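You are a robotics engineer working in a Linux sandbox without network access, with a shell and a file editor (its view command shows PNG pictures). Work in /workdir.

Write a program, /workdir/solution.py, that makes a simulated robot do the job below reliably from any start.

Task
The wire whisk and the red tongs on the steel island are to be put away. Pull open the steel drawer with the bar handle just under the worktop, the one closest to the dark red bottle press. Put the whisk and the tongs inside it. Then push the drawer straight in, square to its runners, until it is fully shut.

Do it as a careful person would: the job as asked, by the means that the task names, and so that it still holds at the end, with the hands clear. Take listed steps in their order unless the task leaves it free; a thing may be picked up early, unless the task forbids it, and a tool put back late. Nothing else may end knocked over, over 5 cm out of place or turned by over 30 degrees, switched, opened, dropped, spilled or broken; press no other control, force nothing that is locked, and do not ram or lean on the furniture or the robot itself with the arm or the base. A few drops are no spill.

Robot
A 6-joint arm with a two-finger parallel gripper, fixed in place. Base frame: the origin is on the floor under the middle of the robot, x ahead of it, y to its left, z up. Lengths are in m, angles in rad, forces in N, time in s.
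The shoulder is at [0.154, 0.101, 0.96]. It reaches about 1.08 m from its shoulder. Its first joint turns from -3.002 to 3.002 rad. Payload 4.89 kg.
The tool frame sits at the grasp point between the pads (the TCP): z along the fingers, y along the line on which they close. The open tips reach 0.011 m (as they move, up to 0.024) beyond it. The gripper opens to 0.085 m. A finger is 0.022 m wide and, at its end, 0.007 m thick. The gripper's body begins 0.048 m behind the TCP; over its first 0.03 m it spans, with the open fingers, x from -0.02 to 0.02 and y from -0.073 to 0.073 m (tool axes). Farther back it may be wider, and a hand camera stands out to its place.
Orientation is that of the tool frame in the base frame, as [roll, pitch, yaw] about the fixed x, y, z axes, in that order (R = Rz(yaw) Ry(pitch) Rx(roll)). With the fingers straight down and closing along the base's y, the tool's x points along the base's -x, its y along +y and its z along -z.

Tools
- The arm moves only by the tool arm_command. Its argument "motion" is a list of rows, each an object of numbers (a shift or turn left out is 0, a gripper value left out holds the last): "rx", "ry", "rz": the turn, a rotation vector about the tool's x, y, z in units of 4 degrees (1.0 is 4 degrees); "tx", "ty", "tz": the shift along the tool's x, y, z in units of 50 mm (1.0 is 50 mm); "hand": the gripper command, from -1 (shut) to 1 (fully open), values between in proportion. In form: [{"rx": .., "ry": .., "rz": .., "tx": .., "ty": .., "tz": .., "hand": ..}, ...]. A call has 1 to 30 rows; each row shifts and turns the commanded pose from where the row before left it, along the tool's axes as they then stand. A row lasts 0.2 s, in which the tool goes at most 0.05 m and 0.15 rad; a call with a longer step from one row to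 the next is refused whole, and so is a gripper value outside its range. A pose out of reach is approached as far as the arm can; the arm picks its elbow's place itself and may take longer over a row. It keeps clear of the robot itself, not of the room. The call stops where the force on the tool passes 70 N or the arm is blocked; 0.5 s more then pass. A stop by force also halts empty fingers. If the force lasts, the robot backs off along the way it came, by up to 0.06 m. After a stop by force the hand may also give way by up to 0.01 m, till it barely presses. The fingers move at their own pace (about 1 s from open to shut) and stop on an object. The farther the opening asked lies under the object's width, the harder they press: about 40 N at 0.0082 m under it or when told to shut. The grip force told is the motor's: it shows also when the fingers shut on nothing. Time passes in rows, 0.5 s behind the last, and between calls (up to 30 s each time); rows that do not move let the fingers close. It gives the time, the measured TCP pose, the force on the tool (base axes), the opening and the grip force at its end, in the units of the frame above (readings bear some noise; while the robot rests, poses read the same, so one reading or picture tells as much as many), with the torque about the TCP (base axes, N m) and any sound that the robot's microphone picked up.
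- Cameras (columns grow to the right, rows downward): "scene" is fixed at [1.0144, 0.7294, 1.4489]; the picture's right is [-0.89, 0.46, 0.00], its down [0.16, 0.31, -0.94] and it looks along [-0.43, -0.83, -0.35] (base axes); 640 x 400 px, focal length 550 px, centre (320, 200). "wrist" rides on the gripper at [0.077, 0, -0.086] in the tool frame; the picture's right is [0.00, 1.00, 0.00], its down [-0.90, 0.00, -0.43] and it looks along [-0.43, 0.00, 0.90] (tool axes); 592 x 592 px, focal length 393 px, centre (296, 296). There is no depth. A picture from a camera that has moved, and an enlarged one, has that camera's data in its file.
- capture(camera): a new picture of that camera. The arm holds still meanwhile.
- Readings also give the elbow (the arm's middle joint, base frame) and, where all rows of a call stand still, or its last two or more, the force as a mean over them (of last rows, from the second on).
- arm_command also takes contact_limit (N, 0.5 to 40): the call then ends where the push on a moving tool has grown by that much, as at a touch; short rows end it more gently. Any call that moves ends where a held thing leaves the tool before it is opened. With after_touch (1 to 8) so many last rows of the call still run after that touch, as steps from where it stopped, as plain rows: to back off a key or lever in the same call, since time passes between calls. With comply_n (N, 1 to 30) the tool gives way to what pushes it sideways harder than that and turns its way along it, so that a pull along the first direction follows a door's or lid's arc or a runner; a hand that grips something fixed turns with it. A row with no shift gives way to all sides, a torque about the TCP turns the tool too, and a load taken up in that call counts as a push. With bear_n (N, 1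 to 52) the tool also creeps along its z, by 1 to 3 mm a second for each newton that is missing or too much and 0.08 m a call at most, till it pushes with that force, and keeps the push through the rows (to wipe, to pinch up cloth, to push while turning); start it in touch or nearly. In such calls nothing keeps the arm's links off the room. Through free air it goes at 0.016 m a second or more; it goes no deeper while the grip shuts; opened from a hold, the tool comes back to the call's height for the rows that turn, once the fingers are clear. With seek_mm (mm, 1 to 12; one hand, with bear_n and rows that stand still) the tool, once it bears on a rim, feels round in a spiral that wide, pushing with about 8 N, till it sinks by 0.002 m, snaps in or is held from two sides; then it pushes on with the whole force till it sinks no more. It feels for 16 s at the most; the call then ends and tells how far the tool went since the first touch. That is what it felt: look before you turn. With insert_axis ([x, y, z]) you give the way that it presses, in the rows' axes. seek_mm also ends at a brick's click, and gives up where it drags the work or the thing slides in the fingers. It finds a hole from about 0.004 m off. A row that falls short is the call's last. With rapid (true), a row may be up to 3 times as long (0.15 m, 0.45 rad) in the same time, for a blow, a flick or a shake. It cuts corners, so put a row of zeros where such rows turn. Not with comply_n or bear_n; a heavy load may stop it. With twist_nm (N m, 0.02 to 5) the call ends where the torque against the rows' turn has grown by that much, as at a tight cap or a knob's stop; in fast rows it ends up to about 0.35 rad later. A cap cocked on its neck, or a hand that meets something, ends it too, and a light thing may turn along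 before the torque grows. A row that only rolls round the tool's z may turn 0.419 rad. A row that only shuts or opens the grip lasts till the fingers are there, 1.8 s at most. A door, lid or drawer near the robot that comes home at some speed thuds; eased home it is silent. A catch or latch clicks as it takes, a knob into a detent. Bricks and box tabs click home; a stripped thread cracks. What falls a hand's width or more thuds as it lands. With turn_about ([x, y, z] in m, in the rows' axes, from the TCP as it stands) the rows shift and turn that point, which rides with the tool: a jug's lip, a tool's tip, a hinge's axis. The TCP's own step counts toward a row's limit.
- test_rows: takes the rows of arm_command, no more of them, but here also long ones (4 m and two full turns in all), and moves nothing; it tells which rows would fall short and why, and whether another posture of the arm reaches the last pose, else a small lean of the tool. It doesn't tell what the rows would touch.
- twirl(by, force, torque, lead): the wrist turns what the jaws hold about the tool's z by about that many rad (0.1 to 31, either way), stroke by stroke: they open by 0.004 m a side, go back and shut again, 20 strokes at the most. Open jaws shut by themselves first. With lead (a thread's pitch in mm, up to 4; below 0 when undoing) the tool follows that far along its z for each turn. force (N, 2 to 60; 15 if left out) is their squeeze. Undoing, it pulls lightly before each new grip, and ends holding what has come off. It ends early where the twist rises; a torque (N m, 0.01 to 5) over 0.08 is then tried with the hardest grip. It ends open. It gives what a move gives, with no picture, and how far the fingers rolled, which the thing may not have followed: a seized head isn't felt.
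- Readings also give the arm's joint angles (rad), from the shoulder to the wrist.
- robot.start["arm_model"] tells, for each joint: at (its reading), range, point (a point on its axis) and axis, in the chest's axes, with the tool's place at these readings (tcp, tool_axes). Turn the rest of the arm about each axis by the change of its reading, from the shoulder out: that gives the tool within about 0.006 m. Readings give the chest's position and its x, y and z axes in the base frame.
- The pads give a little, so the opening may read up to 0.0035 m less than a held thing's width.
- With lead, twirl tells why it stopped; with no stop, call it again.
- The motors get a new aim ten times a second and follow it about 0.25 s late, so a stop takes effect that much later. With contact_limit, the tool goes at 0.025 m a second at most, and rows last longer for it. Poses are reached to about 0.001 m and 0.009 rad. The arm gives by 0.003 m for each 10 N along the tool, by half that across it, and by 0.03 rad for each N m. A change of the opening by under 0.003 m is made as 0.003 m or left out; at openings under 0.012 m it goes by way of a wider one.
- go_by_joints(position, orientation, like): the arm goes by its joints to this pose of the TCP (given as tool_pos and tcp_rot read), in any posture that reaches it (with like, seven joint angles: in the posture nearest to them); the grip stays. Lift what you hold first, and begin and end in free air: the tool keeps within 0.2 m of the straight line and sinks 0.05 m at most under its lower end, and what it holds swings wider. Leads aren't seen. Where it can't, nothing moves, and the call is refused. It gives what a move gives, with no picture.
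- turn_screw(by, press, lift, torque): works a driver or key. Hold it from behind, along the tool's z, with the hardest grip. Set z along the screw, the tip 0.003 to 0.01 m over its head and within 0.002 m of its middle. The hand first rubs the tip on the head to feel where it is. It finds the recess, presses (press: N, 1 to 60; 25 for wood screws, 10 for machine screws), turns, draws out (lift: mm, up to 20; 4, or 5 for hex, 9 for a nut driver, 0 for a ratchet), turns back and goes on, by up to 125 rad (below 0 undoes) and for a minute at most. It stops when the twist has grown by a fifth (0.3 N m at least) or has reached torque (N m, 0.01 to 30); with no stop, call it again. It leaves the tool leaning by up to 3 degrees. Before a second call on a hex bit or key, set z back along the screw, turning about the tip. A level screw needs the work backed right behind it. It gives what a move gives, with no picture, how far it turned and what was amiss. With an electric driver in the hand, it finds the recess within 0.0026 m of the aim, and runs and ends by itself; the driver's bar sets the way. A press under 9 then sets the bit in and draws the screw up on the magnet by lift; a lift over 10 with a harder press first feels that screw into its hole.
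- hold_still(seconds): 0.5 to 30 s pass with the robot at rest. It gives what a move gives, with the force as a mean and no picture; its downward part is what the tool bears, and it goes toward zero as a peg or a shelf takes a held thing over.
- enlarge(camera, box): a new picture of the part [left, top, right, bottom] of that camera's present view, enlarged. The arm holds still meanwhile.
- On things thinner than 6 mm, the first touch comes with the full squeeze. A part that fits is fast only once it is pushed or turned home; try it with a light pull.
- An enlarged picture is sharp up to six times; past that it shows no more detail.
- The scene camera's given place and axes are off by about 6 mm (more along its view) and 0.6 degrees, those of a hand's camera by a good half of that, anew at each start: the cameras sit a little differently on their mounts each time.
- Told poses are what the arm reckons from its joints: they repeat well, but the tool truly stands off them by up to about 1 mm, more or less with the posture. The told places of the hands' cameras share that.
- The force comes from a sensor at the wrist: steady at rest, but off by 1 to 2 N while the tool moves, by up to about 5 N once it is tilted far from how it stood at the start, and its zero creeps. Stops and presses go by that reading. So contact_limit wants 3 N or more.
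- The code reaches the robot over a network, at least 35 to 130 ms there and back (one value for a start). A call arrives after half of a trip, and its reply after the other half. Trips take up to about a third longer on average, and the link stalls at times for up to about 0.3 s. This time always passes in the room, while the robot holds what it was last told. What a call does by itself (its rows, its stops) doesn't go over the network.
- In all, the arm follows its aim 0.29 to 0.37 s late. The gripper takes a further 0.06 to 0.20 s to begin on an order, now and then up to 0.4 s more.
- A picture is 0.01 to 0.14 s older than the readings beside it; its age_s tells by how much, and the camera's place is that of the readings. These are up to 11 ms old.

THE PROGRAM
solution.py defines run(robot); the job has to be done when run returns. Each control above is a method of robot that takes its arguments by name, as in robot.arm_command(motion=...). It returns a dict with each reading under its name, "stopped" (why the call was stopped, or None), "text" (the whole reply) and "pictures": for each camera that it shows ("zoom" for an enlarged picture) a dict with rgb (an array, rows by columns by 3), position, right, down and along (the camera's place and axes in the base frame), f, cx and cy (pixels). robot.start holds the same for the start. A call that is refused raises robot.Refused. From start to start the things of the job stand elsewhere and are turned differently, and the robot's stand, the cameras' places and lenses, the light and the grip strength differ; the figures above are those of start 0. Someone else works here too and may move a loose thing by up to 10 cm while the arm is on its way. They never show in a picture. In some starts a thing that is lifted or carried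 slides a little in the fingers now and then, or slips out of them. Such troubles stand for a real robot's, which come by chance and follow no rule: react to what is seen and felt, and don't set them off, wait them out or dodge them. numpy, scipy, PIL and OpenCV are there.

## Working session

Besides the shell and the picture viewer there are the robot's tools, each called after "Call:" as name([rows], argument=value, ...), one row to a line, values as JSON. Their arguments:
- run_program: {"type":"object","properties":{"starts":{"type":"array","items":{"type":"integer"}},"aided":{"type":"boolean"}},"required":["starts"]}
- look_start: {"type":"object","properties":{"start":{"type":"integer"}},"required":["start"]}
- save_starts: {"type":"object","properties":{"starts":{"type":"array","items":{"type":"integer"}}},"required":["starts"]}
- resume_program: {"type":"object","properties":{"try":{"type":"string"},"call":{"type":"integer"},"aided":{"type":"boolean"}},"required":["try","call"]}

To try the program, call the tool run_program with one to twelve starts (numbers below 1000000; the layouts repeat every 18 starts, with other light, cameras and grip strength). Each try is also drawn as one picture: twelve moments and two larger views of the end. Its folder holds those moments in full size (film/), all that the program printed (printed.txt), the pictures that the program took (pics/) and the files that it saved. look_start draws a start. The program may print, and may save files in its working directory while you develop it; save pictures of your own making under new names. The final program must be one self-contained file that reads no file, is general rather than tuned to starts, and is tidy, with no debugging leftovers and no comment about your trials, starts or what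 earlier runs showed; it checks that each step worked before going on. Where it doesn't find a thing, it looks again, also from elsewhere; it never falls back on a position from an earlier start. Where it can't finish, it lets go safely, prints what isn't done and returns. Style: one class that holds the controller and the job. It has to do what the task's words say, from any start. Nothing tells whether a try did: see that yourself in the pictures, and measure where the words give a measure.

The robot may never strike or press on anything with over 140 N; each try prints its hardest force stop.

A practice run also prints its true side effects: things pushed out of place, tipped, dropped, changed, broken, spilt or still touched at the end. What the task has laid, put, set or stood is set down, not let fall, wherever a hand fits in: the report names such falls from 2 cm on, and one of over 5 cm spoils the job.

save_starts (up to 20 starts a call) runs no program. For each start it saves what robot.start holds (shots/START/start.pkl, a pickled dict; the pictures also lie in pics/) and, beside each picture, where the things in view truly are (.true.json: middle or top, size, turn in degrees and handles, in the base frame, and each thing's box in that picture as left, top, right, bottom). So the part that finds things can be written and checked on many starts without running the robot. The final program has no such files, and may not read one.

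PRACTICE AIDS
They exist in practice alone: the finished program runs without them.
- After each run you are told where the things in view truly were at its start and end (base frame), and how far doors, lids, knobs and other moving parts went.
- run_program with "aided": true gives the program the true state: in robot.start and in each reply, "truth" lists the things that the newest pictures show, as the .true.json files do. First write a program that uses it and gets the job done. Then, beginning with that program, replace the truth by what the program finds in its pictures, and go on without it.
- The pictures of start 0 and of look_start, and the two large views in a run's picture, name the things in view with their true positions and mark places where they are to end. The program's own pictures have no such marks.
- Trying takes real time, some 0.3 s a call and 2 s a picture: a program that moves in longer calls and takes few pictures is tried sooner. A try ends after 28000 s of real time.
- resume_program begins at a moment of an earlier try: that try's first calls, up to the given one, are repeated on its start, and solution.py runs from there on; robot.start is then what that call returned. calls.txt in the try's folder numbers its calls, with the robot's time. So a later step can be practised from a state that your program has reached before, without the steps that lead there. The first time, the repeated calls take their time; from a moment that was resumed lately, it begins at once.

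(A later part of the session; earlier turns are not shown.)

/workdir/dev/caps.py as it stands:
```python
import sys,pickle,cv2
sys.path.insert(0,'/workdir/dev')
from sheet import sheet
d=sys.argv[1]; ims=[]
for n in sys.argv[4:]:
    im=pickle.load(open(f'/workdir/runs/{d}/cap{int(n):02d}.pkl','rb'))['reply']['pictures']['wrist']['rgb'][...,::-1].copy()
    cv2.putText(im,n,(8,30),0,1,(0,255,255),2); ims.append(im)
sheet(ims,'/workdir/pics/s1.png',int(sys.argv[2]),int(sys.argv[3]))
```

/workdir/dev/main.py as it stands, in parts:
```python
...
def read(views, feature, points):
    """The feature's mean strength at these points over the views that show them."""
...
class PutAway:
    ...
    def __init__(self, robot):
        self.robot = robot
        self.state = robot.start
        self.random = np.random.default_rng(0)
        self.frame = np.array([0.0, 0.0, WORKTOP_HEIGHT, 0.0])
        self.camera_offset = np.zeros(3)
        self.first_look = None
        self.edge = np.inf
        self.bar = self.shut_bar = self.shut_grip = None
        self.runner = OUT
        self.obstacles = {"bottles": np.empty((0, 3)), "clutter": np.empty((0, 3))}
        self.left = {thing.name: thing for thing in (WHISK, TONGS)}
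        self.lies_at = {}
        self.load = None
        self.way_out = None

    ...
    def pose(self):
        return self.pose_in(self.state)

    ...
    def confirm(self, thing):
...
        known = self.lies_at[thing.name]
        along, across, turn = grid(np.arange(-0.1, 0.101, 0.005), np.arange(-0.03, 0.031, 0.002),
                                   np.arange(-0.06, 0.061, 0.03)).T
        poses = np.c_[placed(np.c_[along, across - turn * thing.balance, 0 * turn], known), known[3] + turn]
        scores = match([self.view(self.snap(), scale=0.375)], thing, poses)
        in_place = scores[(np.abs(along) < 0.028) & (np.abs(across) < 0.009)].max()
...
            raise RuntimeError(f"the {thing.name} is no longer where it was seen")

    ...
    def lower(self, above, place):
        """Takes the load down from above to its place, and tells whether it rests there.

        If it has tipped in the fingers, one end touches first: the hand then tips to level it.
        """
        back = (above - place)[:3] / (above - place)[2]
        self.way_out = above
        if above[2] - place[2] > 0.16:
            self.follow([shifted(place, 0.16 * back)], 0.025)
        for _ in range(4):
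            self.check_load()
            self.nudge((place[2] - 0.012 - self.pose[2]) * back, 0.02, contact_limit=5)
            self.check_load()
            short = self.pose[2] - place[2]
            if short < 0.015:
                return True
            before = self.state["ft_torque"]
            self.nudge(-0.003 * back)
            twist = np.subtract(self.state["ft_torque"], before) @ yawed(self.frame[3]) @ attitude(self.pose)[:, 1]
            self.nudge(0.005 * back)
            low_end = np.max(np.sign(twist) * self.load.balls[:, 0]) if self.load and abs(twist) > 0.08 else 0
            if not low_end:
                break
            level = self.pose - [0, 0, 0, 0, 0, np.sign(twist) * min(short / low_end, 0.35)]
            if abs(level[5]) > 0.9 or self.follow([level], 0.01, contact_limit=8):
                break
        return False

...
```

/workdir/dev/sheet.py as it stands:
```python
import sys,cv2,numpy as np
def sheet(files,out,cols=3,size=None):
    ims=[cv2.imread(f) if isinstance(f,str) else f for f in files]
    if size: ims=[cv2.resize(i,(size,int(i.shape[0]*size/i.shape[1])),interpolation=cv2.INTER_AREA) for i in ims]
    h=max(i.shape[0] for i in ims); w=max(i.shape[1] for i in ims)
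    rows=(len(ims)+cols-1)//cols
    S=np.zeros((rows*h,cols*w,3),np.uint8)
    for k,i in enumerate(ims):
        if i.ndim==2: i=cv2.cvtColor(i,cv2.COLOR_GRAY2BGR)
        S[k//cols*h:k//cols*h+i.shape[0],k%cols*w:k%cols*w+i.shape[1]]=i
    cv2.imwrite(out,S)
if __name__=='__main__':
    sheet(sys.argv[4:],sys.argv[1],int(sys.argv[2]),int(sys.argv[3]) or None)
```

```bash
cd /workdir; grep -B1 -A1 "room -0.15\|room 0.10\|room 0.3" runs/018_start*/log.txt | cut -c1-150; grep -h -B1 "lower (" runs/018_start*/log.txt | grep follow | sed 's/.*goal//; s/stopped.*//' | cut -c1-150; python dev/caps.py 018_start8 3 440 11 13 14
```

```text
runs/018_start14/log.txt:  route 4  room -0.15 cpu 0.3
runs/018_start14/log.txt-   cap 1  TRUE whisk [ 0.778 -0.071  0.027] 2.36 t0 TRUE tongs [ 0.705 -0.128  0.015] 5.69 t0
--
runs/018_start15/log.txt:  route 4  room 0.10 cpu 0.2
runs/018_start15/log.txt-   cap 1  TRUE whisk [0.609 0.519 0.027] 6.25 t0 TRUE tongs [0.625 0.445 0.015] 3.14 t0
--
runs/018_start6/log.txt:  route 4  room 0.38 cpu 0.1
runs/018_start6/log.txt-   cap 1  TRUE whisk [ 0.605 -0.576  0.027] 4.71 t0 TRUE tongs [ 0.496 -0.625  0.015] 1.57 t0
--
runs/018_start8/log.txt:  route 4  room 0.31 cpu 0.2
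runs/018_start8/log.txt-   cap 1  TRUE whisk [ 0.762 -0.069  0.027] 2.39 t0 TRUE tongs [ 0.722 -0.162  0.015] 2.36 t0
 [ 0.115  0.172 -0.187  3.139  0.613 -0.363] at [ 0.115  0.181 -0.173  3.129  0.615 -0.347] w 0.0199 F [0.1, -1.5, 1.3] 
 [ 0.142  0.25  -0.192  3.144  0.     0.244] at [ 0.142  0.25  -0.171  3.141  0.001  0.255] w 0.0123 F [-0.1, 0.2, 1.6] 
 [ 0.108  0.182 -0.178  3.139  0.613 -0.363] at [ 0.108  0.189 -0.168  3.139  0.613 -0.364] w 0.0205 F [-0.5, -1.7, 3.4] 
 [ 0.14   0.254 -0.184 -0.003  0.004  0.002] at [ 0.14   0.253 -0.174 -0.003  0.004  0.002] w 0.0125 F [-0.1, 0.6, 1.2] 
 [ 0.117  0.181 -0.18   3.139  0.604 -0.363] at [ 0.116  0.186 -0.17   3.139  0.606 -0.364] w 0.0202 F [0.7, 2.8, 2.1] 
 [ 0.145  0.253 -0.185  3.144  0.002  0.12 ] at [ 0.145  0.254 -0.172  3.144  0.002  0.128] w 0.0122 F [-0.1, -0.3, 0.6] 
 [ 0.2    0.181 -0.178  0.104 -0.609  0.002] at [ 0.2    0.185 -0.171  0.104 -0.611  0.002] w 0.0202 F [0.5, 1.0, 0.4] 
 [ 0.158  0.254 -0.179  0.003  0.001  0.485] at [ 0.157  0.254 -0.171  0.003  0.001  0.487] w 0.0122 F [-1.3, -1.0, 0.1] 
 [ 0.117  0.177 -0.183  3.144  0.608 -0.485] at [ 0.117  0.183 -0.173  3.142  0.61  -0.484] w 0.0201 F [1.5, -2.4, 1.6] 
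 [ 0.149  0.251 -0.188  0.001  0.004  0.122] at [ 0.148  0.251 -0.167  0.001  0.004  0.124] w 0.0123 F [0.6, -1.4, 0.4] 
 [ 0.111  0.181 -0.177  3.144  0.614 -0.49 ] at [ 0.111  0.188 -0.167  3.145  0.615 -0.491] w 0.0204 F [0.7, -1.0, 0.5] 
 [ 0.146  0.252 -0.181 -0.007 -0.001  0.361] at [ 0.146  0.251 -0.169 -0.007 -0.001  0.365] w 0.0124 F [0.9, 0.2, 1.1] 
 [ 0.2    0.179 -0.182  0.106 -0.611  0.002] at [ 0.2    0.186 -0.172  0.106 -0.611  0.002] w 0.02 F [0.1, 0.1, 0.2] 
 [ 0.155  0.251 -0.184  0.001 -0.006  0.362] at [ 0.155  0.252 -0.171  0.001 -0.006  0.363] w 0.0125 F [0.0, -0.5, 1.7] 
 [ 0.112  0.173 -0.183 -0.008 -0.608  0.24 ] at [ 0.113  0.178 -0.173 -0.011 -0.609  0.234] w 0.02 F [-1.7, -0.3, -0.8] 
 [ 0.153  0.249 -0.186 -0.002  0.     0.361] at [ 0.152  0.249 -0.169 -0.001 -0.     0.369] w 0.0124 F [0.1, 0.1, 1.4] 
```

View /workdir/pics/s1.png

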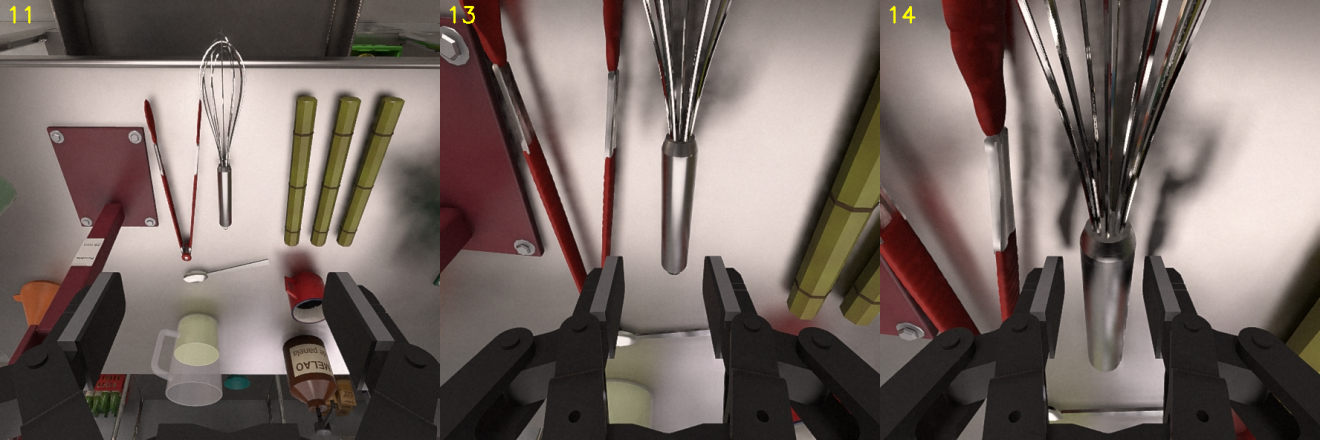

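```bash
cd /workdir; python - <<'E'
s=open('dev/main.py').read()
s=s.replace('''        """Checks in a new picture from close by that the thing fits best where it was last seen."""
''','''        """Checks in a new picture from close by that the thing fits best where it was last seen.

        Such a picture shows only a part of it, so each alarm makes the next check more lenient.
        """
''')
s=s.replace('''        if in_place < max(0.2, scores.max() - 0.045):
''','''        if in_place + 0.06 * self.alarms[thing.name] < max(0.2, scores.max() - 0.045):
            self.alarms[thing.name] += 1
''')
s=s.replace('''        self.lies_at = {}
''','''        self.lies_at = {}
        self.alarms = dict.fromkeys(self.left, 0)
''')
s=s.replace("if short < 0.015:","if short < 0.02:").replace("(place[2] - 0.012 - self.pose[2])","(place[2] - 0.016 - self.pose[2])")
open('dev/main.py','w').write(s)
E
cat dev/main.py dev/debug.py > solution.py; python -c "import solution"
```

```text
(no output)
```

Call:
run_program(starts=[16,17,18,19,20,21,22,23,24,25,26,27], aided=true)

```text
start 16: the program ran to its end; ended at 187 s after 80 calls; force stops 0; side effects: none; picture: runs/019_start16/film.png
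truly, at the start (base frame, m): crown cap drawer middle [0.777, -0.07, 0.736], slid to 0.0 (shut 0.0, open 0.32); whisk middle [0.823, -0.024, 0.927], turned 137.0 degrees; tongs middle [0.757, -0.127, 0.915], turned 135.0 degrees; capper lever middle [0.739, -0.244, 1.298], turned to 100.0 degrees (shut 100.0, open -4.0); crown cap middle [0.488, -0.247, 0.902], turned 135.0 degrees
truly, at the end (base frame, m): crown cap drawer middle [0.777, -0.07, 0.736], slid to -0.0 (shut 0.0, open 0.32); tongs middle [0.835, -0.11, 0.714], turned 46.0 degrees
truly, parts that move: crown cap drawer slides from 0 (shut) to 320 (open) mm: 0 at the start, 0 to 320 on the way, -0 at the end; capper lever turns from 100 (shut) to -4 (open) degrees: 100 at the start, 100 to 100 on the way, 100 at the end
Done: the whisk and the tongs are in the drawer, and it is shut.

start 17: the program ran to its end; ended at 188 s after 80 calls; force stops 0; side effects: none; picture: runs/019_start17/film.png
truly, at the start (base frame, m): crown cap drawer middle [0.812, -0.105, 0.736], slid to 0.0 (shut 0.0, open 0.32); whisk middle [0.832, -0.083, 0.927], turned 133.0 degrees; tongs middle [0.792, -0.162, 0.915], turned 135.0 degrees; glass juice bottle middle [0.53, -0.431, 1.01], turned -135.0 degrees; glass juice bottle middle [0.601, -0.361, 1.01], turned -135.0 degrees; crown cap middle [0.474, -0.332, 0.902], turned 135.0 degrees; crown cap middle [0.523, -0.283, 0.902], turned 135.0 degrees; capper lever middle [0.775, -0.28, 1.298], turned to 100.0 degrees (shut 100.0, open -4.0)
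truly, at the end (base frame, m): crown cap drawer middle [0.812, -0.105, 0.736], slid to -0.0 (shut 0.0, open 0.32); tongs middle [0.869, -0.147, 0.714], turned 45.0 degrees
truly, parts that move: crown cap drawer slides from 0 (shut) to 320 (open) mm: 0 at the start, 0 to 320 on the way, -0 at the end; capper lever turns from 100 (shut) to -4 (open) degrees: 100 at the start, 100 to 100 on the way, 100 at the end
Done: the whisk and the tongs are in the drawer, and it is shut.

start 18: the program ran to its end; ended at 220 s after 94 calls; force stops 0; side effects: none; picture: runs/019_start18/film.png
truly, at the start (base frame, m): crown cap drawer middle [0.55, -0.648, 0.736], slid to 0.0 (shut 0.0, open 0.32); whisk middle [0.6, -0.65, 0.927], turned 90.0 degrees; tongs middle [0.523, -0.604, 0.912], turned -92.0 degrees; crown cap middle [0.22, -0.57, 0.902], turned 90.0 degrees; crown cap middle [0.15, -0.57, 0.902], turned 90.0 degrees; glass juice bottle middle [0.22, -0.68, 1.01], turned -180.0 degrees; glass juice bottle middle [0.12, -0.68, 1.01], turned -180.0 degrees
truly, at the end (base frame, m): crown cap drawer middle [0.55, -0.648, 0.736], slid to 0.0 (shut 0.0, open 0.32); tongs middle [0.56, -0.71, 0.714], turned 1.0 degrees
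truly, parts that move: crown cap drawer slides from 0 (shut) to 320 (open) mm: 0 at the start, 0 to 320 on the way, 0 at the end; capper lever turns from 100 (shut) to -4 (open) degrees: 100 at the start, 100 to 100 on the way, 100 at the end
Trouble: the whisk slipped from the fingers.
Done: the whisk and the tongs are in the drawer, and it is shut.

start 19: the program ran to its end; ended at 183 s after 80 calls; force stops 0; side effects: none; picture: runs/019_start19/film.png
truly, at the start (base frame, m): crown cap drawer middle [0.777, -0.07, 0.736], slid to 0.0 (shut 0.0, open 0.32); whisk middle [0.793, -0.027, 0.927], turned -38.0 degrees; tongs middle [0.757, -0.127, 0.915], turned 135.0 degrees; glass juice bottle middle [0.566, -0.325, 1.01], turned -135.0 degrees; capper lever middle [0.739, -0.244, 1.298], turned to 100.0 degrees (shut 100.0, open -4.0); crown cap middle [0.488, -0.247, 0.902], turned 135.0 degrees; glass juice bottle middle [0.495, -0.396, 1.01], turned -135.0 degrees; crown cap middle [0.438, -0.297, 0.902], turned 135.0 degrees
truly, at the end (base frame, m): crown cap drawer middle [0.777, -0.07, 0.736], slid to 0.0 (shut 0.0, open 0.32); tongs middle [0.833, -0.11, 0.714], turned 45.0 degrees
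truly, parts that move: crown cap drawer slides from 0 (shut) to 320 (open) mm: 0 at the start, 0 to 320 on the way, 0 at the end; capper lever turns from 100 (shut) to -4 (open) degrees: 100 at the start, 100 to 100 on the way, 100 at the end
Done: the whisk and the tongs are in the drawer, and it is shut.

start 20: the program ran to its end; ended at 214 s after 90 calls; force stops 0; side effects: none; picture: runs/019_start20/film.png
truly, at the start (base frame, m): crown cap drawer middle [0.55, -0.648, 0.736], slid to 0.0 (shut 0.0, open 0.32); whisk middle [0.59, -0.652, 0.927], turned 81.0 degrees; tongs middle [0.496, -0.675, 0.915], turned 90.0 degrees; glass juice bottle middle [0.12, -0.68, 1.01], turned -180.0 degrees; crown cap middle [0.15, -0.57, 0.902], turned 90.0 degrees; glass juice bottle middle [0.22, -0.68, 1.01], turned -180.0 degrees; crown cap middle [0.22, -0.57, 0.902], turned 90.0 degrees
truly, at the end (base frame, m): crown cap drawer middle [0.55, -0.648, 0.736], slid to -0.0 (shut 0.0, open 0.32); tongs middle [0.563, -0.716, 0.714], turned 0.0 degrees
truly, parts that move: crown cap drawer slides from 0 (shut) to 320 (open) mm: 0 at the start, 0 to 320 on the way, -0 at the end; capper lever turns from 100 (shut) to -4 (open) degrees: 100 at the start, 100 to 100 on the way, 100 at the end
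Trouble: the whisk is no longer where it was seen.
Done: the whisk and the tongs are in the drawer, and it is shut.

start 21: the program ran to its end; ended at 210 s after 92 calls; force stops 0; side effects: none; picture: runs/019_start21/film.png
truly, at the start (base frame, m): crown cap drawer middle [0.812, -0.105, 0.736], slid to 0.0 (shut 0.0, open 0.32); whisk middle [0.825, -0.057, 0.927], turned 143.0 degrees; tongs middle [0.792, -0.162, 0.915], turned 135.0 degrees
truly, at the end (base frame, m): crown cap drawer middle [0.812, -0.105, 0.736], slid to 0.0 (shut 0.0, open 0.32); tongs middle [0.868, -0.146, 0.714], turned 45.0 degrees
truly, parts that move: crown cap drawer slides from 0 (shut) to 320 (open) mm: 0 at the start, 0 to 320 on the way, 0 at the end; capper lever turns from 100 (shut) to -4 (open) degrees: 100 at the start, 100 to 100 on the way, 100 at the end
Trouble: the whisk is no longer where it was seen.
Done: the whisk and the tongs are in the drawer, and it is shut.

start 22: the program ran to its end; ended at 185 s after 80 calls; force stops 0; side effects: none; picture: runs/019_start22/film.png
truly, at the start (base frame, m): crown cap drawer middle [0.55, -0.598, 0.736], slid to 0.0 (shut 0.0, open 0.32); whisk middle [0.6, -0.6, 0.927], turned 90.0 degrees; tongs middle [0.483, -0.564, 0.915], turned 90.0 degrees
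truly, at the end (base frame, m): crown cap drawer middle [0.55, -0.598, 0.736], slid to 0.0 (shut 0.0, open 0.32); tongs middle [0.563, -0.663, 0.714], turned 1.0 degrees
truly, parts that move: crown cap drawer slides from 0 (shut) to 320 (open) mm: 0 at the start, 0 to 320 on the way, 0 at the end; capper lever turns from 100 (shut) to -4 (open) degrees: 100 at the start, 100 to 100 on the way, 100 at the end
Done: the whisk and the tongs are in the drawer, and it is shut.

start 23: the program ran to its end; ended at 208 s after 92 calls; force stops 0; side effects: none; picture: runs/019_start23/film.png
truly, at the start (base frame, m): crown cap drawer middle [0.812, -0.105, 0.736], slid to 0.0 (shut 0.0, open 0.32); whisk middle [0.851, -0.076, 0.927], turned 127.0 degrees; tongs middle [0.792, -0.162, 0.915], turned 135.0 degrees; glass juice bottle middle [0.601, -0.361, 1.01], turned -135.0 degrees; crown cap middle [0.523, -0.283, 0.902], turned 135.0 degrees; capper lever middle [0.775, -0.28, 1.298], turned to 100.0 degrees (shut 100.0, open -4.0); crown cap middle [0.474, -0.332, 0.902], turned 135.0 degrees; glass juice bottle middle [0.53, -0.431, 1.01], turned -135.0 degrees; sugar cane length middle [0.915, -0.017, 0.912], turned -131.0 degrees
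truly, at the end (base frame, m): crown cap drawer middle [0.812, -0.105, 0.736], slid to 0.0 (shut 0.0, open 0.32); tongs middle [0.875, -0.18, 0.714], turned -129.0 degrees
truly, parts that move: crown cap drawer slides from 0 (shut) to 320 (open) mm: 0 at the start, 0 to 320 on the way, 0 at the end; capper lever turns from 100 (shut) to -4 (open) degrees: 100 at the start, 100 to 100 on the way, 100 at the end
Trouble: the tongs is no longer where it was seen.
Done: the whisk and the tongs are in the drawer, and it is shut.

start 24: the program ran to its end; ended at 207 s after 92 calls; force stops 0; side effects: none; picture: runs/019_start24/film.png
truly, at the start (base frame, m): crown cap drawer middle [0.55, -0.598, 0.736], slid to 0.0 (shut 0.0, open 0.32); whisk middle [0.605, -0.576, 0.927], turned -90.0 degrees; tongs middle [0.496, -0.625, 0.915], turned 90.0 degrees; crown cap middle [0.22, -0.52, 0.902], turned 90.0 degrees; capper lever middle [0.4, -0.695, 1.298], turned to 100.0 degrees (shut 100.0, open -4.0); glass juice bottle middle [0.22, -0.63, 1.01], turned -180.0 degrees
truly, at the end (base frame, m): crown cap drawer middle [0.55, -0.598, 0.736], slid to 0.0 (shut 0.0, open 0.32); tongs middle [0.564, -0.664, 0.714], turned 0.0 degrees
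truly, parts that move: crown cap drawer slides from 0 (shut) to 320 (open) mm: 0 at the start, 0 to 320 on the way, 0 at the end; capper lever turns from 100 (shut) to -4 (open) degrees: 100 at the start, 100 to 100 on the way, 100 at the end
Trouble: the tongs is no longer where it was seen.
Done: the whisk and the tongs are in the drawer, and it is shut.

start 25: the program ran to its end; ended at 185 s after 80 calls; force stops 0; side effects: none; picture: runs/019_start25/film.png
truly, at the start (base frame, m): crown cap drawer middle [0.741, -0.105, 0.736], slid to 0.0 (shut 0.0, open 0.32); whisk middle [0.778, -0.071, 0.927], turned 135.0 degrees; tongs middle [0.582, -0.155, 0.917], turned -139.0 degrees; capper lever middle [0.704, -0.28, 1.298], turned to 100.0 degrees (shut 100.0, open -4.0); crown cap middle [0.453, -0.283, 0.902], turned 135.0 degrees; glass juice bottle middle [0.53, -0.361, 1.01], turned -135.0 degrees; sugar cane length middle [0.845, -0.017, 0.912], turned -131.0 degrees
truly, at the end (base frame, m): crown cap drawer middle [0.741, -0.105, 0.736], slid to 0.0 (shut 0.0, open 0.32); tongs middle [0.795, -0.188, 0.714], turned -129.0 degrees
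truly, parts that move: crown cap drawer slides from 0 (shut) to 320 (open) mm: 0 at the start, 0 to 320 on the way, 0 at the end; capper lever turns from 100 (shut) to -4 (open) degrees: 100 at the start, 100 to 100 on the way, 100 at the end
Done: the whisk and the tongs are in the drawer, and it is shut.

start 26: the program ran to its end; ended at 252 s after 104 calls; force stops 0; side effects: none; picture: runs/019_start26/film.png
truly, at the start (base frame, m): crown cap drawer middle [0.741, -0.105, 0.736], slid to 0.0 (shut 0.0, open 0.32); whisk middle [0.762, -0.069, 0.927], turned 137.0 degrees; tongs middle [0.722, -0.162, 0.915], turned 135.0 degrees
truly, at the end (base frame, m): crown cap drawer middle [0.741, -0.105, 0.736], slid to 0.0 (shut 0.0, open 0.32); whisk middle [0.863, -0.203, 0.726], turned 45.0 degrees; tongs middle [0.792, -0.14, 0.714], turned 45.0 degrees
truly, parts that move: crown cap drawer slides from 0 (shut) to 320 (open) mm: 0 at the start, 0 to 320 on the way, 0 at the end; capper lever turns from 100 (shut) to -4 (open) degrees: 100 at the start, 100 to 100 on the way, 100 at the end; cane syrup pump slides from 0 (shut) to 13 (open) mm: -0 at the start, -0 to -0 on the way, -0 at the end
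Trouble: the whisk is no longer where it was seen.
Trouble: the whisk slipped from the fingers.
Done: the whisk and the tongs are in the drawer, and it is shut.

start 27: the program ran to its end; ended at 204 s after 81 calls; force stops 0; side effects: none; picture: runs/019_start27/film.png
truly, at the start (base frame, m): crown cap drawer middle [0.777, 0.001, 0.736], slid to 0.0 (shut 0.0, open 0.32); whisk middle [0.813, 0.035, 0.927], turned 135.0 degrees; tongs middle [0.742, -0.182, 0.917], turned 45.0 degrees; glass juice bottle middle [0.566, -0.255, 1.01], turned -135.0 degrees; glass juice bottle middle [0.495, -0.325, 1.01], turned -135.0 degrees; crown cap middle [0.438, -0.226, 0.902], turned 135.0 degrees; crown cap middle [0.488, -0.177, 0.902], turned 135.0 degrees; capper lever middle [0.739, -0.174, 1.298], turned to 100.0 degrees (shut 100.0, open -4.0); funnel middle [0.742, -0.46, 0.962], turned -135.0 degrees
truly, at the end (base frame, m): crown cap drawer middle [0.777, 0.001, 0.736], slid to 0.0 (shut 0.0, open 0.32); whisk middle [0.898, -0.113, 0.726], turned 44.0 degrees; tongs middle [0.833, -0.039, 0.714], turned 45.0 degrees
truly, parts that move: crown cap drawer slides from 0 (shut) to 320 (open) mm: 0 at the start, 0 to 320 on the way, 0 at the end; capper lever turns from 100 (shut) to -4 (open) degrees: 100 at the start, 100 to 100 on the way, 100 at the end
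Done: the whisk and the tongs are in the drawer, and it is shut.
```

```bash
cd /workdir && ls && wc -l dev/main.py && sed -n 1,420p dev/main.py
```

```text
dev
pics
runs
shots
solution.py
start0
1115 dev/main.py
"""Put the whisk and the tongs away in the drawer next to the bottle press.

Things are found by fitting their shapes to camera pictures. Once the press is found, all
work is done in the island's frame: its origin is on the worktop under the press's base
plate, x runs along the front edge, y points out of the front and z up.

A thing's pose is (x, y, z, yaw). A tool pose is (x, y, z, yaw, roll, pitch): with no turn
the fingers point down and close along y; roll leans the hand toward one finger and pitch
leans it about the line on which the fingers close.
"""
from itertools import product
from types import SimpleNamespace

import cv2
import numpy as np
from scipy import ndimage
from scipy.spatial import cKDTree
from scipy.spatial.transform import Rotation

ALONG, OUT, UP = np.eye(3)
FINGERS_DOWN = np.diag([1.0, -1.0, -1.0])
FULL_OPENING = 0.085
ARM_RADIUS = 0.05
WORKTOP_HEIGHT = 0.9
WORKTOP_THICKNESS = 0.037
APRON_SETBACK, APRON_BOTTOM = 0.015, -0.078

# The drawer, measured from the middle of its bar.
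BAR_THICKNESS = 0.012
BAR_TO_EDGE = 0.03
DRAWER_HALF_WIDTH = 0.205
DRAWER_FRONT, DRAWER_BACK = -0.06, -0.47
DRAWER_FLOOR, DRAWER_RIM = -0.066, 0.04

# Clearances that count as ample. Room is measured in shares of these.
ARM_GAP, HAND_GAP, FINGER_GAP, LOAD_GAP, JOINT_GAP = 0.03, 0.02, 0.008, 0.018, 0.2
LEAST_ROOM = 0.3
MOST_TROUBLES = 12
JOINT_RANGES = np.array([[-0.3, 1.9], [0.15, 2.7], [0.3, 2.8], [-3.05, 3.05]])

# Heights over the worktop: of a lying thing's axis, and of the tool as it carries and as it hovers.
HOLD_HEIGHT, CARRY_HEIGHT, HOVER_HEIGHT = 0.013, 0.08, 0.14

# Makes turns and shifts of the tool comparable.
POSE_SCALE = np.array([1, 1, 1, 0.15, 0.15, 0.15])


# ---------------------------------------------------------------- geometry

def unit(vectors):
    return vectors / np.linalg.norm(vectors, axis=-1, keepdims=True)


def dot(a, b):
    return (a * b).sum(-1)


def ramp(values, low, high):
    return np.clip((values - low) / (high - low), 0.0, 1.0)


def grid(*axes):
    return np.stack(np.meshgrid(*axes, indexing="ij"), -1).reshape(-1, len(axes))


def line(a, b, count):
    return np.linspace(np.array(a, float), np.array(b, float), count)


def mirrored(points):
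    """The points and their mirror images across the x-z plane."""
    images = np.array(points, float)
    images[:, 1] *= -1
    return np.vstack([points, images])


def yawed(yaw):
    return Rotation.from_rotvec(np.multiply.outer(yaw, UP)).as_matrix()


def placed(points, poses):
    """A thing's own points, with the thing at each of these poses."""
    return points @ np.swapaxes(yawed(poses[..., 3]), -1, -2) + poses[..., None, :3]


def attitude(poses):
    """The tool's axes, as columns, at each of these tool poses."""
    turns = Rotation.from_euler("ZXY", poses[..., 3:].reshape(-1, 3)).as_matrix()
    return (turns @ FINGERS_DOWN).reshape(*poses.shape[:-1], 3, 3)


def tool_pose(position, axes):
    return np.r_[position, Rotation.from_matrix(axes @ FINGERS_DOWN).as_euler("ZXY")]


def shifted(poses, shifts):
    return poses + np.concatenate([shifts, np.zeros_like(shifts)], -1)


def backward(poses):
    """Per unit of height, the way back from these tool poses in the plane of the fingers' lean."""
    way = -attitude(poses * [1, 1, 1, 1, 1, 0])[..., 2]
    return way / way[..., 2:]


def raised(poses, ways, height):
    return shifted(poses, (height - poses[..., 2:3]) * ways)


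def sweep(corners, step, turn):
    """Tool poses along a path through the corners, at most a step and a turn apart."""
    poses = [corners[0]]
    for a, b in zip(corners, corners[1:]):
        size = max(np.linalg.norm((b - a)[:3]) / step, np.linalg.norm((b - a)[3:]) / turn)
        poses.extend(line(a, b, int(size) + 2)[1:])
    return np.array(poses)


def block(low, high):
    """Points that fill a box."""
    return grid(*[np.linspace(a, b, int(np.ceil((b - a) / 0.008)) + 1) for a, b in zip(low, high)])


def skin(*chains):
    """Points on the surface of balls, given as rows of (x, y, z, radius)."""
    balls = np.vstack(chains)
    ways = grid(*[[-2.0, -1.0, 0.0, 1.0, 2.0]] * 3)
    ways = unit(ways[np.abs(ways).max(1) == 2])
    return (balls[:, None, :3] + balls[:, None, 3:] * ways).reshape(-1, 3)


# ---------------------------------------------------------------- path search

def span(moves):
    return np.linalg.norm(moves * POSE_SCALE, axis=-1)


def connect(ends, is_free, random):
    """A chain of free poses between the ends, from two random trees that grow till they meet."""
    low = ends.min(0) - [0.2, 0.1, 0.0, 1.8, 0.4, 0.15]
    high = ends.max(0) + [0.15, 0.1, 0.22, 1.8, 0.4, 0.15]
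    nodes, parents = [ends[:1], ends[1:]], [[0], [0]]

    def chain(tree, node):
        return [nodes[tree][node]] + (chain(tree, parents[tree][node]) if node else [])

    for own, other in [(0, 1), (1, 0)] * 120:
        tree = cKDTree(nodes[own] * POSE_SCALE)
        closest = np.argsort(tree.query(nodes[other] * POSE_SCALE)[0])[:100]
        partners = random.choice(closest, 15)
        targets = np.vstack([nodes[other][partners], random.uniform(low, high, (60, 6))])
        distance, near = tree.query(targets * POSE_SCALE)
        starts = nodes[own][near]
        steps = (targets - starts) * np.minimum(1, 0.05 / (distance + 1e-9))[:, None]
        steps[15:] *= random.random((60, 6)) < 0.7
        free = is_free(line(starts, starts + steps, 5)[1:]).all(0)
        for met in np.flatnonzero(free[:15] & (distance[:15] < 0.05))[:1]:
            path = np.array(chain(own, near[met])[::-1] + chain(other, partners[met]))
            return path[::-1] if own else path
        nodes[own] = np.vstack([nodes[own], (starts + steps)[free]])
        parents[own].extend(near[free])
    return None


def prune(path, is_free):
    """Leaves out the corners that a straight move can skip."""
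    kept = [0]
    while kept[-1] < len(path) - 1:
        reachable = (i for i in range(len(path) - 1, kept[-1] + 1, -1)
                     if is_free(sweep(path[[kept[-1], i]], 0.012, 0.06)).all())
        kept.append(next(reachable, kept[-1] + 1))
    return path[kept]


def polish(path, penalty, spread, random):
    """Moves a path's corners, by the cross-entropy method, to make it short and its penalty low."""
    best = mean = path
    spread = np.outer(np.r_[0, np.full(len(path) - 2, spread), 0], [1, 1, 0.6, 6, 2, 1])
    for _ in range(12):
        paths = np.concatenate([[best], random.normal(mean, spread, (100, *path.shape))])
        counts = (span(np.diff(mean, axis=0)) / 0.025).astype(int) + 3
        poses = np.concatenate([line(paths[:, i], paths[:, i + 1], n)[1:] for i, n in enumerate(counts)])
        legs, penalties = span(np.diff(paths, axis=1)), penalty(poses)
        elite = paths[np.argsort((legs + legs**2).sum(1) + penalties.max(0) + 2 * penalties.mean(0))[:12]]
        best, mean, spread = elite[0], elite.mean(0), 0.4 * spread + 0.6 * elite.std(0)
    return best


# ---------------------------------------------------------------- the robot's body

# Balls round the hand: x, y when shut, y per unit of opening, z, radius, ample gap.
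HAND = np.vstack([
    [[0.083, 0, 0, -0.095, 0.022, HAND_GAP], [0.05, 0, 0, -0.11, 0.015, HAND_GAP],
     [-0.045, 0, 0, -0.11, 0.02, HAND_GAP], [0, 0, 0, -0.07, 0.025, HAND_GAP]],
    *[[[0, side * 0.045, side * 0.1, -0.07, 0.021, HAND_GAP],
       [0, side * 0.018, side * 0.5, -0.03, 0.016, HAND_GAP]]
      + [[x, side * 0.004, side * 0.5, z, 0.004, FINGER_GAP]
         for x in (-0.008, 0.008) for z in (0.02, 0.008, -0.006)]
      for side in (-1, 1)]])

# The robot's own mast and head, from its chest.
MAST = skin(line((-0.107, -0.175, 0.0, 0.05), (-0.107, -0.175, 0.55, 0.05), 30),
            line((-0.04, -0.057, 0.5, 0.025), (0.0, -0.057, 0.5, 0.025), 3))


def arm_posture(position, axes, shoulder):
    """Joint angles (all but the first wrist joint) and points along the links, elbow up."""
    x, z = axes[..., 0], axes[..., 2]
    wrist = position - 0.242 * z
    dx, dy, _ = (wrist - shoulder).T
    swing = np.arctan2(dy, dx) - np.arcsin(0.134 / np.maximum(np.hypot(dx, dy), 0.134))
    ahead = np.stack([np.cos(swing), np.sin(swing), np.zeros_like(swing)], -1)
    left = np.cross(UP, ahead)
    link = unit(np.cross(z, left))
    knee = wrist - 0.1 * link
    far, high = dot(knee - shoulder, ahead), knee[:, 2] - shoulder[2]
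    upper, fore = 0.425, 0.392
    bend = np.arccos(np.clip((far**2 + high**2 - upper**2 - fore**2) / (2 * upper * fore), -1, 1))
    lean = np.arctan2(far, high) - np.arctan2(fore * np.sin(bend), upper + fore * np.cos(bend))
    twist = np.arctan2(dot(np.cross(x, link), z), -dot(x, link))
    joints = np.stack([swing, lean, bend, np.arccos(dot(z, left)), twist], -1)
    elbow = shoulder + upper * (ahead * np.sin(lean)[:, None] + UP * np.cos(lean)[:, None])
    forearm_end = knee - 0.127 * left
    links = np.vstack([line(elbow + 0.007 * left, forearm_end, 10),
                       line(forearm_end - 0.02 * left, knee, 4),
                       line(knee + 0.03 * link, wrist + 0.01 * link, 3),
                       line(wrist - 0.02 * z, position - 0.105 * z, 5)])
    return joints, np.swapaxes(links, 0, 1)


def finger_drop(poses, opening):
    """How far the lowest corner of a fingertip lies under the tool point."""
    reach = 0.024 - 0.057 * (1 - np.sqrt(1 - (opening / 0.114 - 0.087) ** 2))
    x, y, z = np.moveaxis(np.abs(attitude(poses)[..., 2, :]), -1, 0)
    return 0.011 * x + (opening / 2 + 0.005) * y + reach * z


# ---------------------------------------------------------------- shapes of things

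def pattern(*parts):
    """Points with weights: where a feature should show (plus) and should not (minus)."""
    return (np.vstack([points for points, _ in parts]),
            np.concatenate([np.full(len(points), weight / len(points)) for points, weight in parts]))


def press_shape():
    def border(margin):
        x, y = 0.065 + margin, 0.085 + margin
        return np.vstack([mirrored(line((-x, y, 0.006), (x, y, 0.006), 14)),
                          grid([-x, x], np.linspace(-y, y, 14), [0.006])])

    bolts = grid([-0.057, -0.049, 0.049, 0.057], [-0.077, -0.069, 0.069, 0.077], [0.011])
    middle = grid(np.linspace(-0.04, 0.04, 5), np.linspace(-0.06, 0.06, 7), [0.008])
    frame = skin(line((0, -0.05, 0.02, 0.02), (0, -0.05, 0.23, 0.02), 22),
                 line((0, -0.05, 0.235, 0.03), (0, -0.05, 0.26, 0.03), 3),
                 line((0, -0.05, 0.25, 0.014), (0, -0.115, 0.56, 0.016), 30),
                 line((0, -0.045, 0.33, 0.02), (0, -0.065, 0.33, 0.02), 3))
    return SimpleNamespace(
        feature="maroon", balance=0.0,
        pattern=pattern((middle, 0.4), (border(-0.0035), 0.6), (border(0.0035), -0.4),
                        (border(0.015), -0.3), (bolts, -0.3)),
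        solid=np.vstack([frame, bolts, block((-0.065, -0.085, 0.007), (0.065, 0.085, 0.007))]))


def bottle_shape():
    around = np.linspace(0, 2 * np.pi, 12, endpoint=False)

    def ring(radius, z):
        return np.c_[radius * np.cos(around), radius * np.sin(around), np.full(12, z)]

    return SimpleNamespace(
        feature="green",
        pattern=pattern((line((0, 0, 0), (0, 0, 0.21), 15), 0.5),
                        (np.vstack([ring(0.024, 0.002), ring(0.024, 0.1)]), 0.5),
                        (ring(0.04, 0.0), -0.3)),
        solid=skin(line((0, 0, 0.02, 0.03), (0, 0, 0.12, 0.03), 8),
                   line((0, 0, 0.12, 0.03), (0, 0, 0.208, 0.014), 8)))


def bar_shape():
    def bow(half, out, z):
        return np.vstack([line((-half, out, z), (half, out, z), 30),
                          grid([-half, half], np.linspace(out, -0.036, 8), [z])])

    metal = [bow(0.072, 0, z) for z in (-0.004, 0, 0.004)] + [bow(0.068, -0.004, 0), bow(0.076, 0.004, 0)]
    beside = [bow(0.088, 0.012, -0.012), bow(0.056, -0.018, 0.012)]
    beyond = grid([-0.11, -0.095, 0.095, 0.11], [-0.04, -0.02, 0], [0])
    x = DRAWER_HALF_WIDTH
    walls = [block((-x - 0.02, DRAWER_FRONT, DRAWER_FLOOR), (x + 0.02, -0.04, DRAWER_RIM + 0.015)),
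             block((-0.078, -0.04, 0), (0.078, 0.006, 0.006))]
    walls += [block((side, DRAWER_BACK, DRAWER_FLOOR), (side, DRAWER_FRONT, DRAWER_RIM)) for side in (-x, x)]
    walls += [block((-x, DRAWER_BACK, DRAWER_FLOOR), (x, DRAWER_BACK, DRAWER_RIM))]
    return SimpleNamespace(
        feature="steel", solid=np.vstack(walls),
        pattern=pattern((np.vstack(metal), 1.0), (np.vstack(beside), -0.6), (beyond, -0.4)))


def whisk_shape():
    """The origin is where the handle meets the wires, and x points to the balloon."""
    def radius(x):
        return np.interp(x, [0.0, 0.03, 0.06, 0.09, 0.115, 0.135, 0.15, 0.16, 0.165],
                         [0.005, 0.009, 0.016, 0.024, 0.027, 0.025, 0.019, 0.01, 0.0])

    def handle(*offsets):
        return mirrored(grid(np.linspace(-0.11, -0.008, 18), offsets, [0.013]))

    def balls(count):
        x = np.linspace(-0.11, 0.14, count)
        return np.c_[x, np.zeros(count), np.interp(x, [-0.11, 0, 0.115], [0.01, 0.016, 0.027]),
                     np.maximum(radius(x), 0.01)]

    x, y = grid(np.arange(0.002, 0.165, 0.005), np.linspace(-0.028, 0.028, 15)).T
    wires = np.c_[x, y, 0.016 + 0.1 * x][np.abs(y) <= radius(x)]
    x, margin = grid(np.linspace(0, 0.163, 28), [0.009, 0.015]).T
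    halo = mirrored(np.c_[x, radius(x) + margin, 0.016 + 0.1 * x])
    return SimpleNamespace(
        name="whisk", feature="wire", least_match=0.46,
        pattern=pattern((wires, 0.55), (halo, -0.4), (handle(0.0045, 0.009), 0.45), (handle(0.018, 0.024), -0.3),
                        (grid([-0.15, -0.14, -0.13], [-0.008, 0, 0.008], [0.011]), -0.15),
                        (grid([0.178, 0.188, 0.198], np.linspace(-0.016, 0.016, 5), [0.03]), -0.15)),
        solid=skin(balls(40)), carried=balls(12),
        holds=np.arange(-0.09, -0.015, 0.01), balance=-0.03,
        width=lambda at: np.full(np.shape(at), 0.02), squeezed=(0.017, 0.024), roll_cost=0.3)


def tongs_shape():
    """The origin is at the hinge, and x points to the tips. A grip presses the arms together."""
    def half_width(x):
        return 0.005 + 0.115 * x

    def arms(x, margin=0.0, z=0.015):
        return mirrored(np.c_[x, half_width(x) + margin, np.full(len(x), z)])

    red = np.r_[np.linspace(0.02, 0.163, 30), np.linspace(0.212, 0.26, 10)]
    hinge = grid([-0.016, -0.006, 0.006], [-0.005, 0.005], [0.02])
    metal = np.vstack([arms(np.linspace(-0.02, 0.265, 45), z=z) for z in (0.008, 0.022)])
    return SimpleNamespace(
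        name="tongs", feature="scarlet", least_match=0.42,
        pattern=pattern((arms(red), 0.9), (hinge, 0.1), (arms(red, 0.014), -0.4),
                        (arms(red[12:], -0.014), -0.3), (arms(np.linspace(0.175, 0.2, 6)), -0.1),
                        (arms(np.linspace(0.28, 0.3, 6)), -0.1)),
        solid=skin(np.c_[metal, np.full(len(metal), 0.004)]),
        carried=line((-0.01, 0, 0.015, 0.014), (0.255, 0, 0.015, 0.018), 12),
        holds=np.arange(0.04, 0.2, 0.015), balance=0.115,
        width=lambda at: 2 * half_width(at + 0.01) + 0.008, squeezed=(0.009, 0.018), roll_cost=1.0)


PRESS, BOTTLE, BAR = press_shape(), bottle_shape(), bar_shape()
WHISK, TONGS = whisk_shape(), tongs_shape()


# ---------------------------------------------------------------- vision

def feature_maps(picture):
    """Per pixel, how strongly each feature shows, with the camera's colour cast taken out."""
    rgb = cv2.GaussianBlur(picture.astype(np.float32), (0, 0), 0.7)
    top, low = rgb.max(2), rgb.min(2)
    grey = rgb[(top < 235) & (low > 40) & (top - low < 0.25 * top)]
    cast = np.median(grey / grey.mean(1, keepdims=True), 0) if len(grey) else 1.0
    light = np.log(rgb.mean(2) + 25)
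    edge = np.hypot(cv2.Sobel(light, -1, 1, 0), cv2.Sobel(light, -1, 0, 1)) / 8
    detail = cv2.GaussianBlur(np.abs(light - cv2.GaussianBlur(light, (0, 0), 2)), (0, 0), 1)
    unburnt = 1 - ramp(top, 225, 250) * ramp(low, 150, 200)
    r, g, b = np.moveaxis(rgb / cast, 2, 0)
    red = (r - g) / (r + g + 20) * unburnt
    warm = (g - b) / (g + b + 20) * unburnt
    green = (2 * g - r - b) / (2 * g + r + b + 40)
    not_orange = 1 - ramp(warm, 0.07, 0.14)
    thin_red = cv2.morphologyEx(red, cv2.MORPH_TOPHAT, np.ones((21, 21), np.uint8))
    coloured = np.maximum(ramp(np.abs(red), 0.1, 0.2), ramp(warm, 0.12, 0.22))
    plain = 1 - cv2.dilate(coloured, np.ones((7, 7), np.uint8))
    return dict(edge=edge,
                maroon=ramp(red, 0.05, 0.16) * not_orange,
                scarlet=ramp(thin_red, 0.04, 0.25) * ramp(red, 0.2, 0.4) * not_orange,
                steel=ramp(edge, 0.015, 0.07) * plain,
                wire=ramp(detail, 0.015, 0.06) * plain,
                green=ramp(green, 0.025, 0.07) * (1 - ramp(warm, 0.2, 0.3)),
                yellow=ramp(warm, 0.15, 0.3))


def project(view, points):
    local = (points - view.eye) @ view.axes.T
    return view.centre + view.f * local[..., :2] / np.maximum(local[..., 2:], 1e-3)


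def lookup(image, pixels):
    return ndimage.map_coordinates(image, [pixels[..., 1], pixels[..., 0]], order=1)


def read(views, feature, points):
    """The feature's mean strength at these points over the views that show them."""
    total, seen = 0.0, 0.0
    for view in views:
        pixels = project(view, points)
        total = total + lookup(view.maps[feature] * view.seen, pixels)
        seen = seen + lookup(view.seen, pixels)
    return total / np.maximum(seen, 1.0)


def match(views, shape, poses):
    points, weights = shape.pattern
    return read(views, shape.feature, placed(points, poses)) @ weights


def climb(score, start, steps):
    """Hill climbing with shrinking steps; gives the best place and its score."""
    best, steps = np.array(start, float), np.array(steps, float)
    moves = grid(*[[0.0, -1.0, 1.0] if step else [0.0] for step in steps])
    for _ in range(6):
        for _ in range(6):
            scores = score(best + moves * steps)
            best = best + moves[scores.argmax()] * steps
            if scores.argmax() == 0:
                break
        steps /= 1.7
    return best, scores.max()


def refine(views, shape, pose, steps=(0.003, 0.003, 0, 0.02)):
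    return climb(lambda poses: match(views, shape, poses), pose, steps)
```

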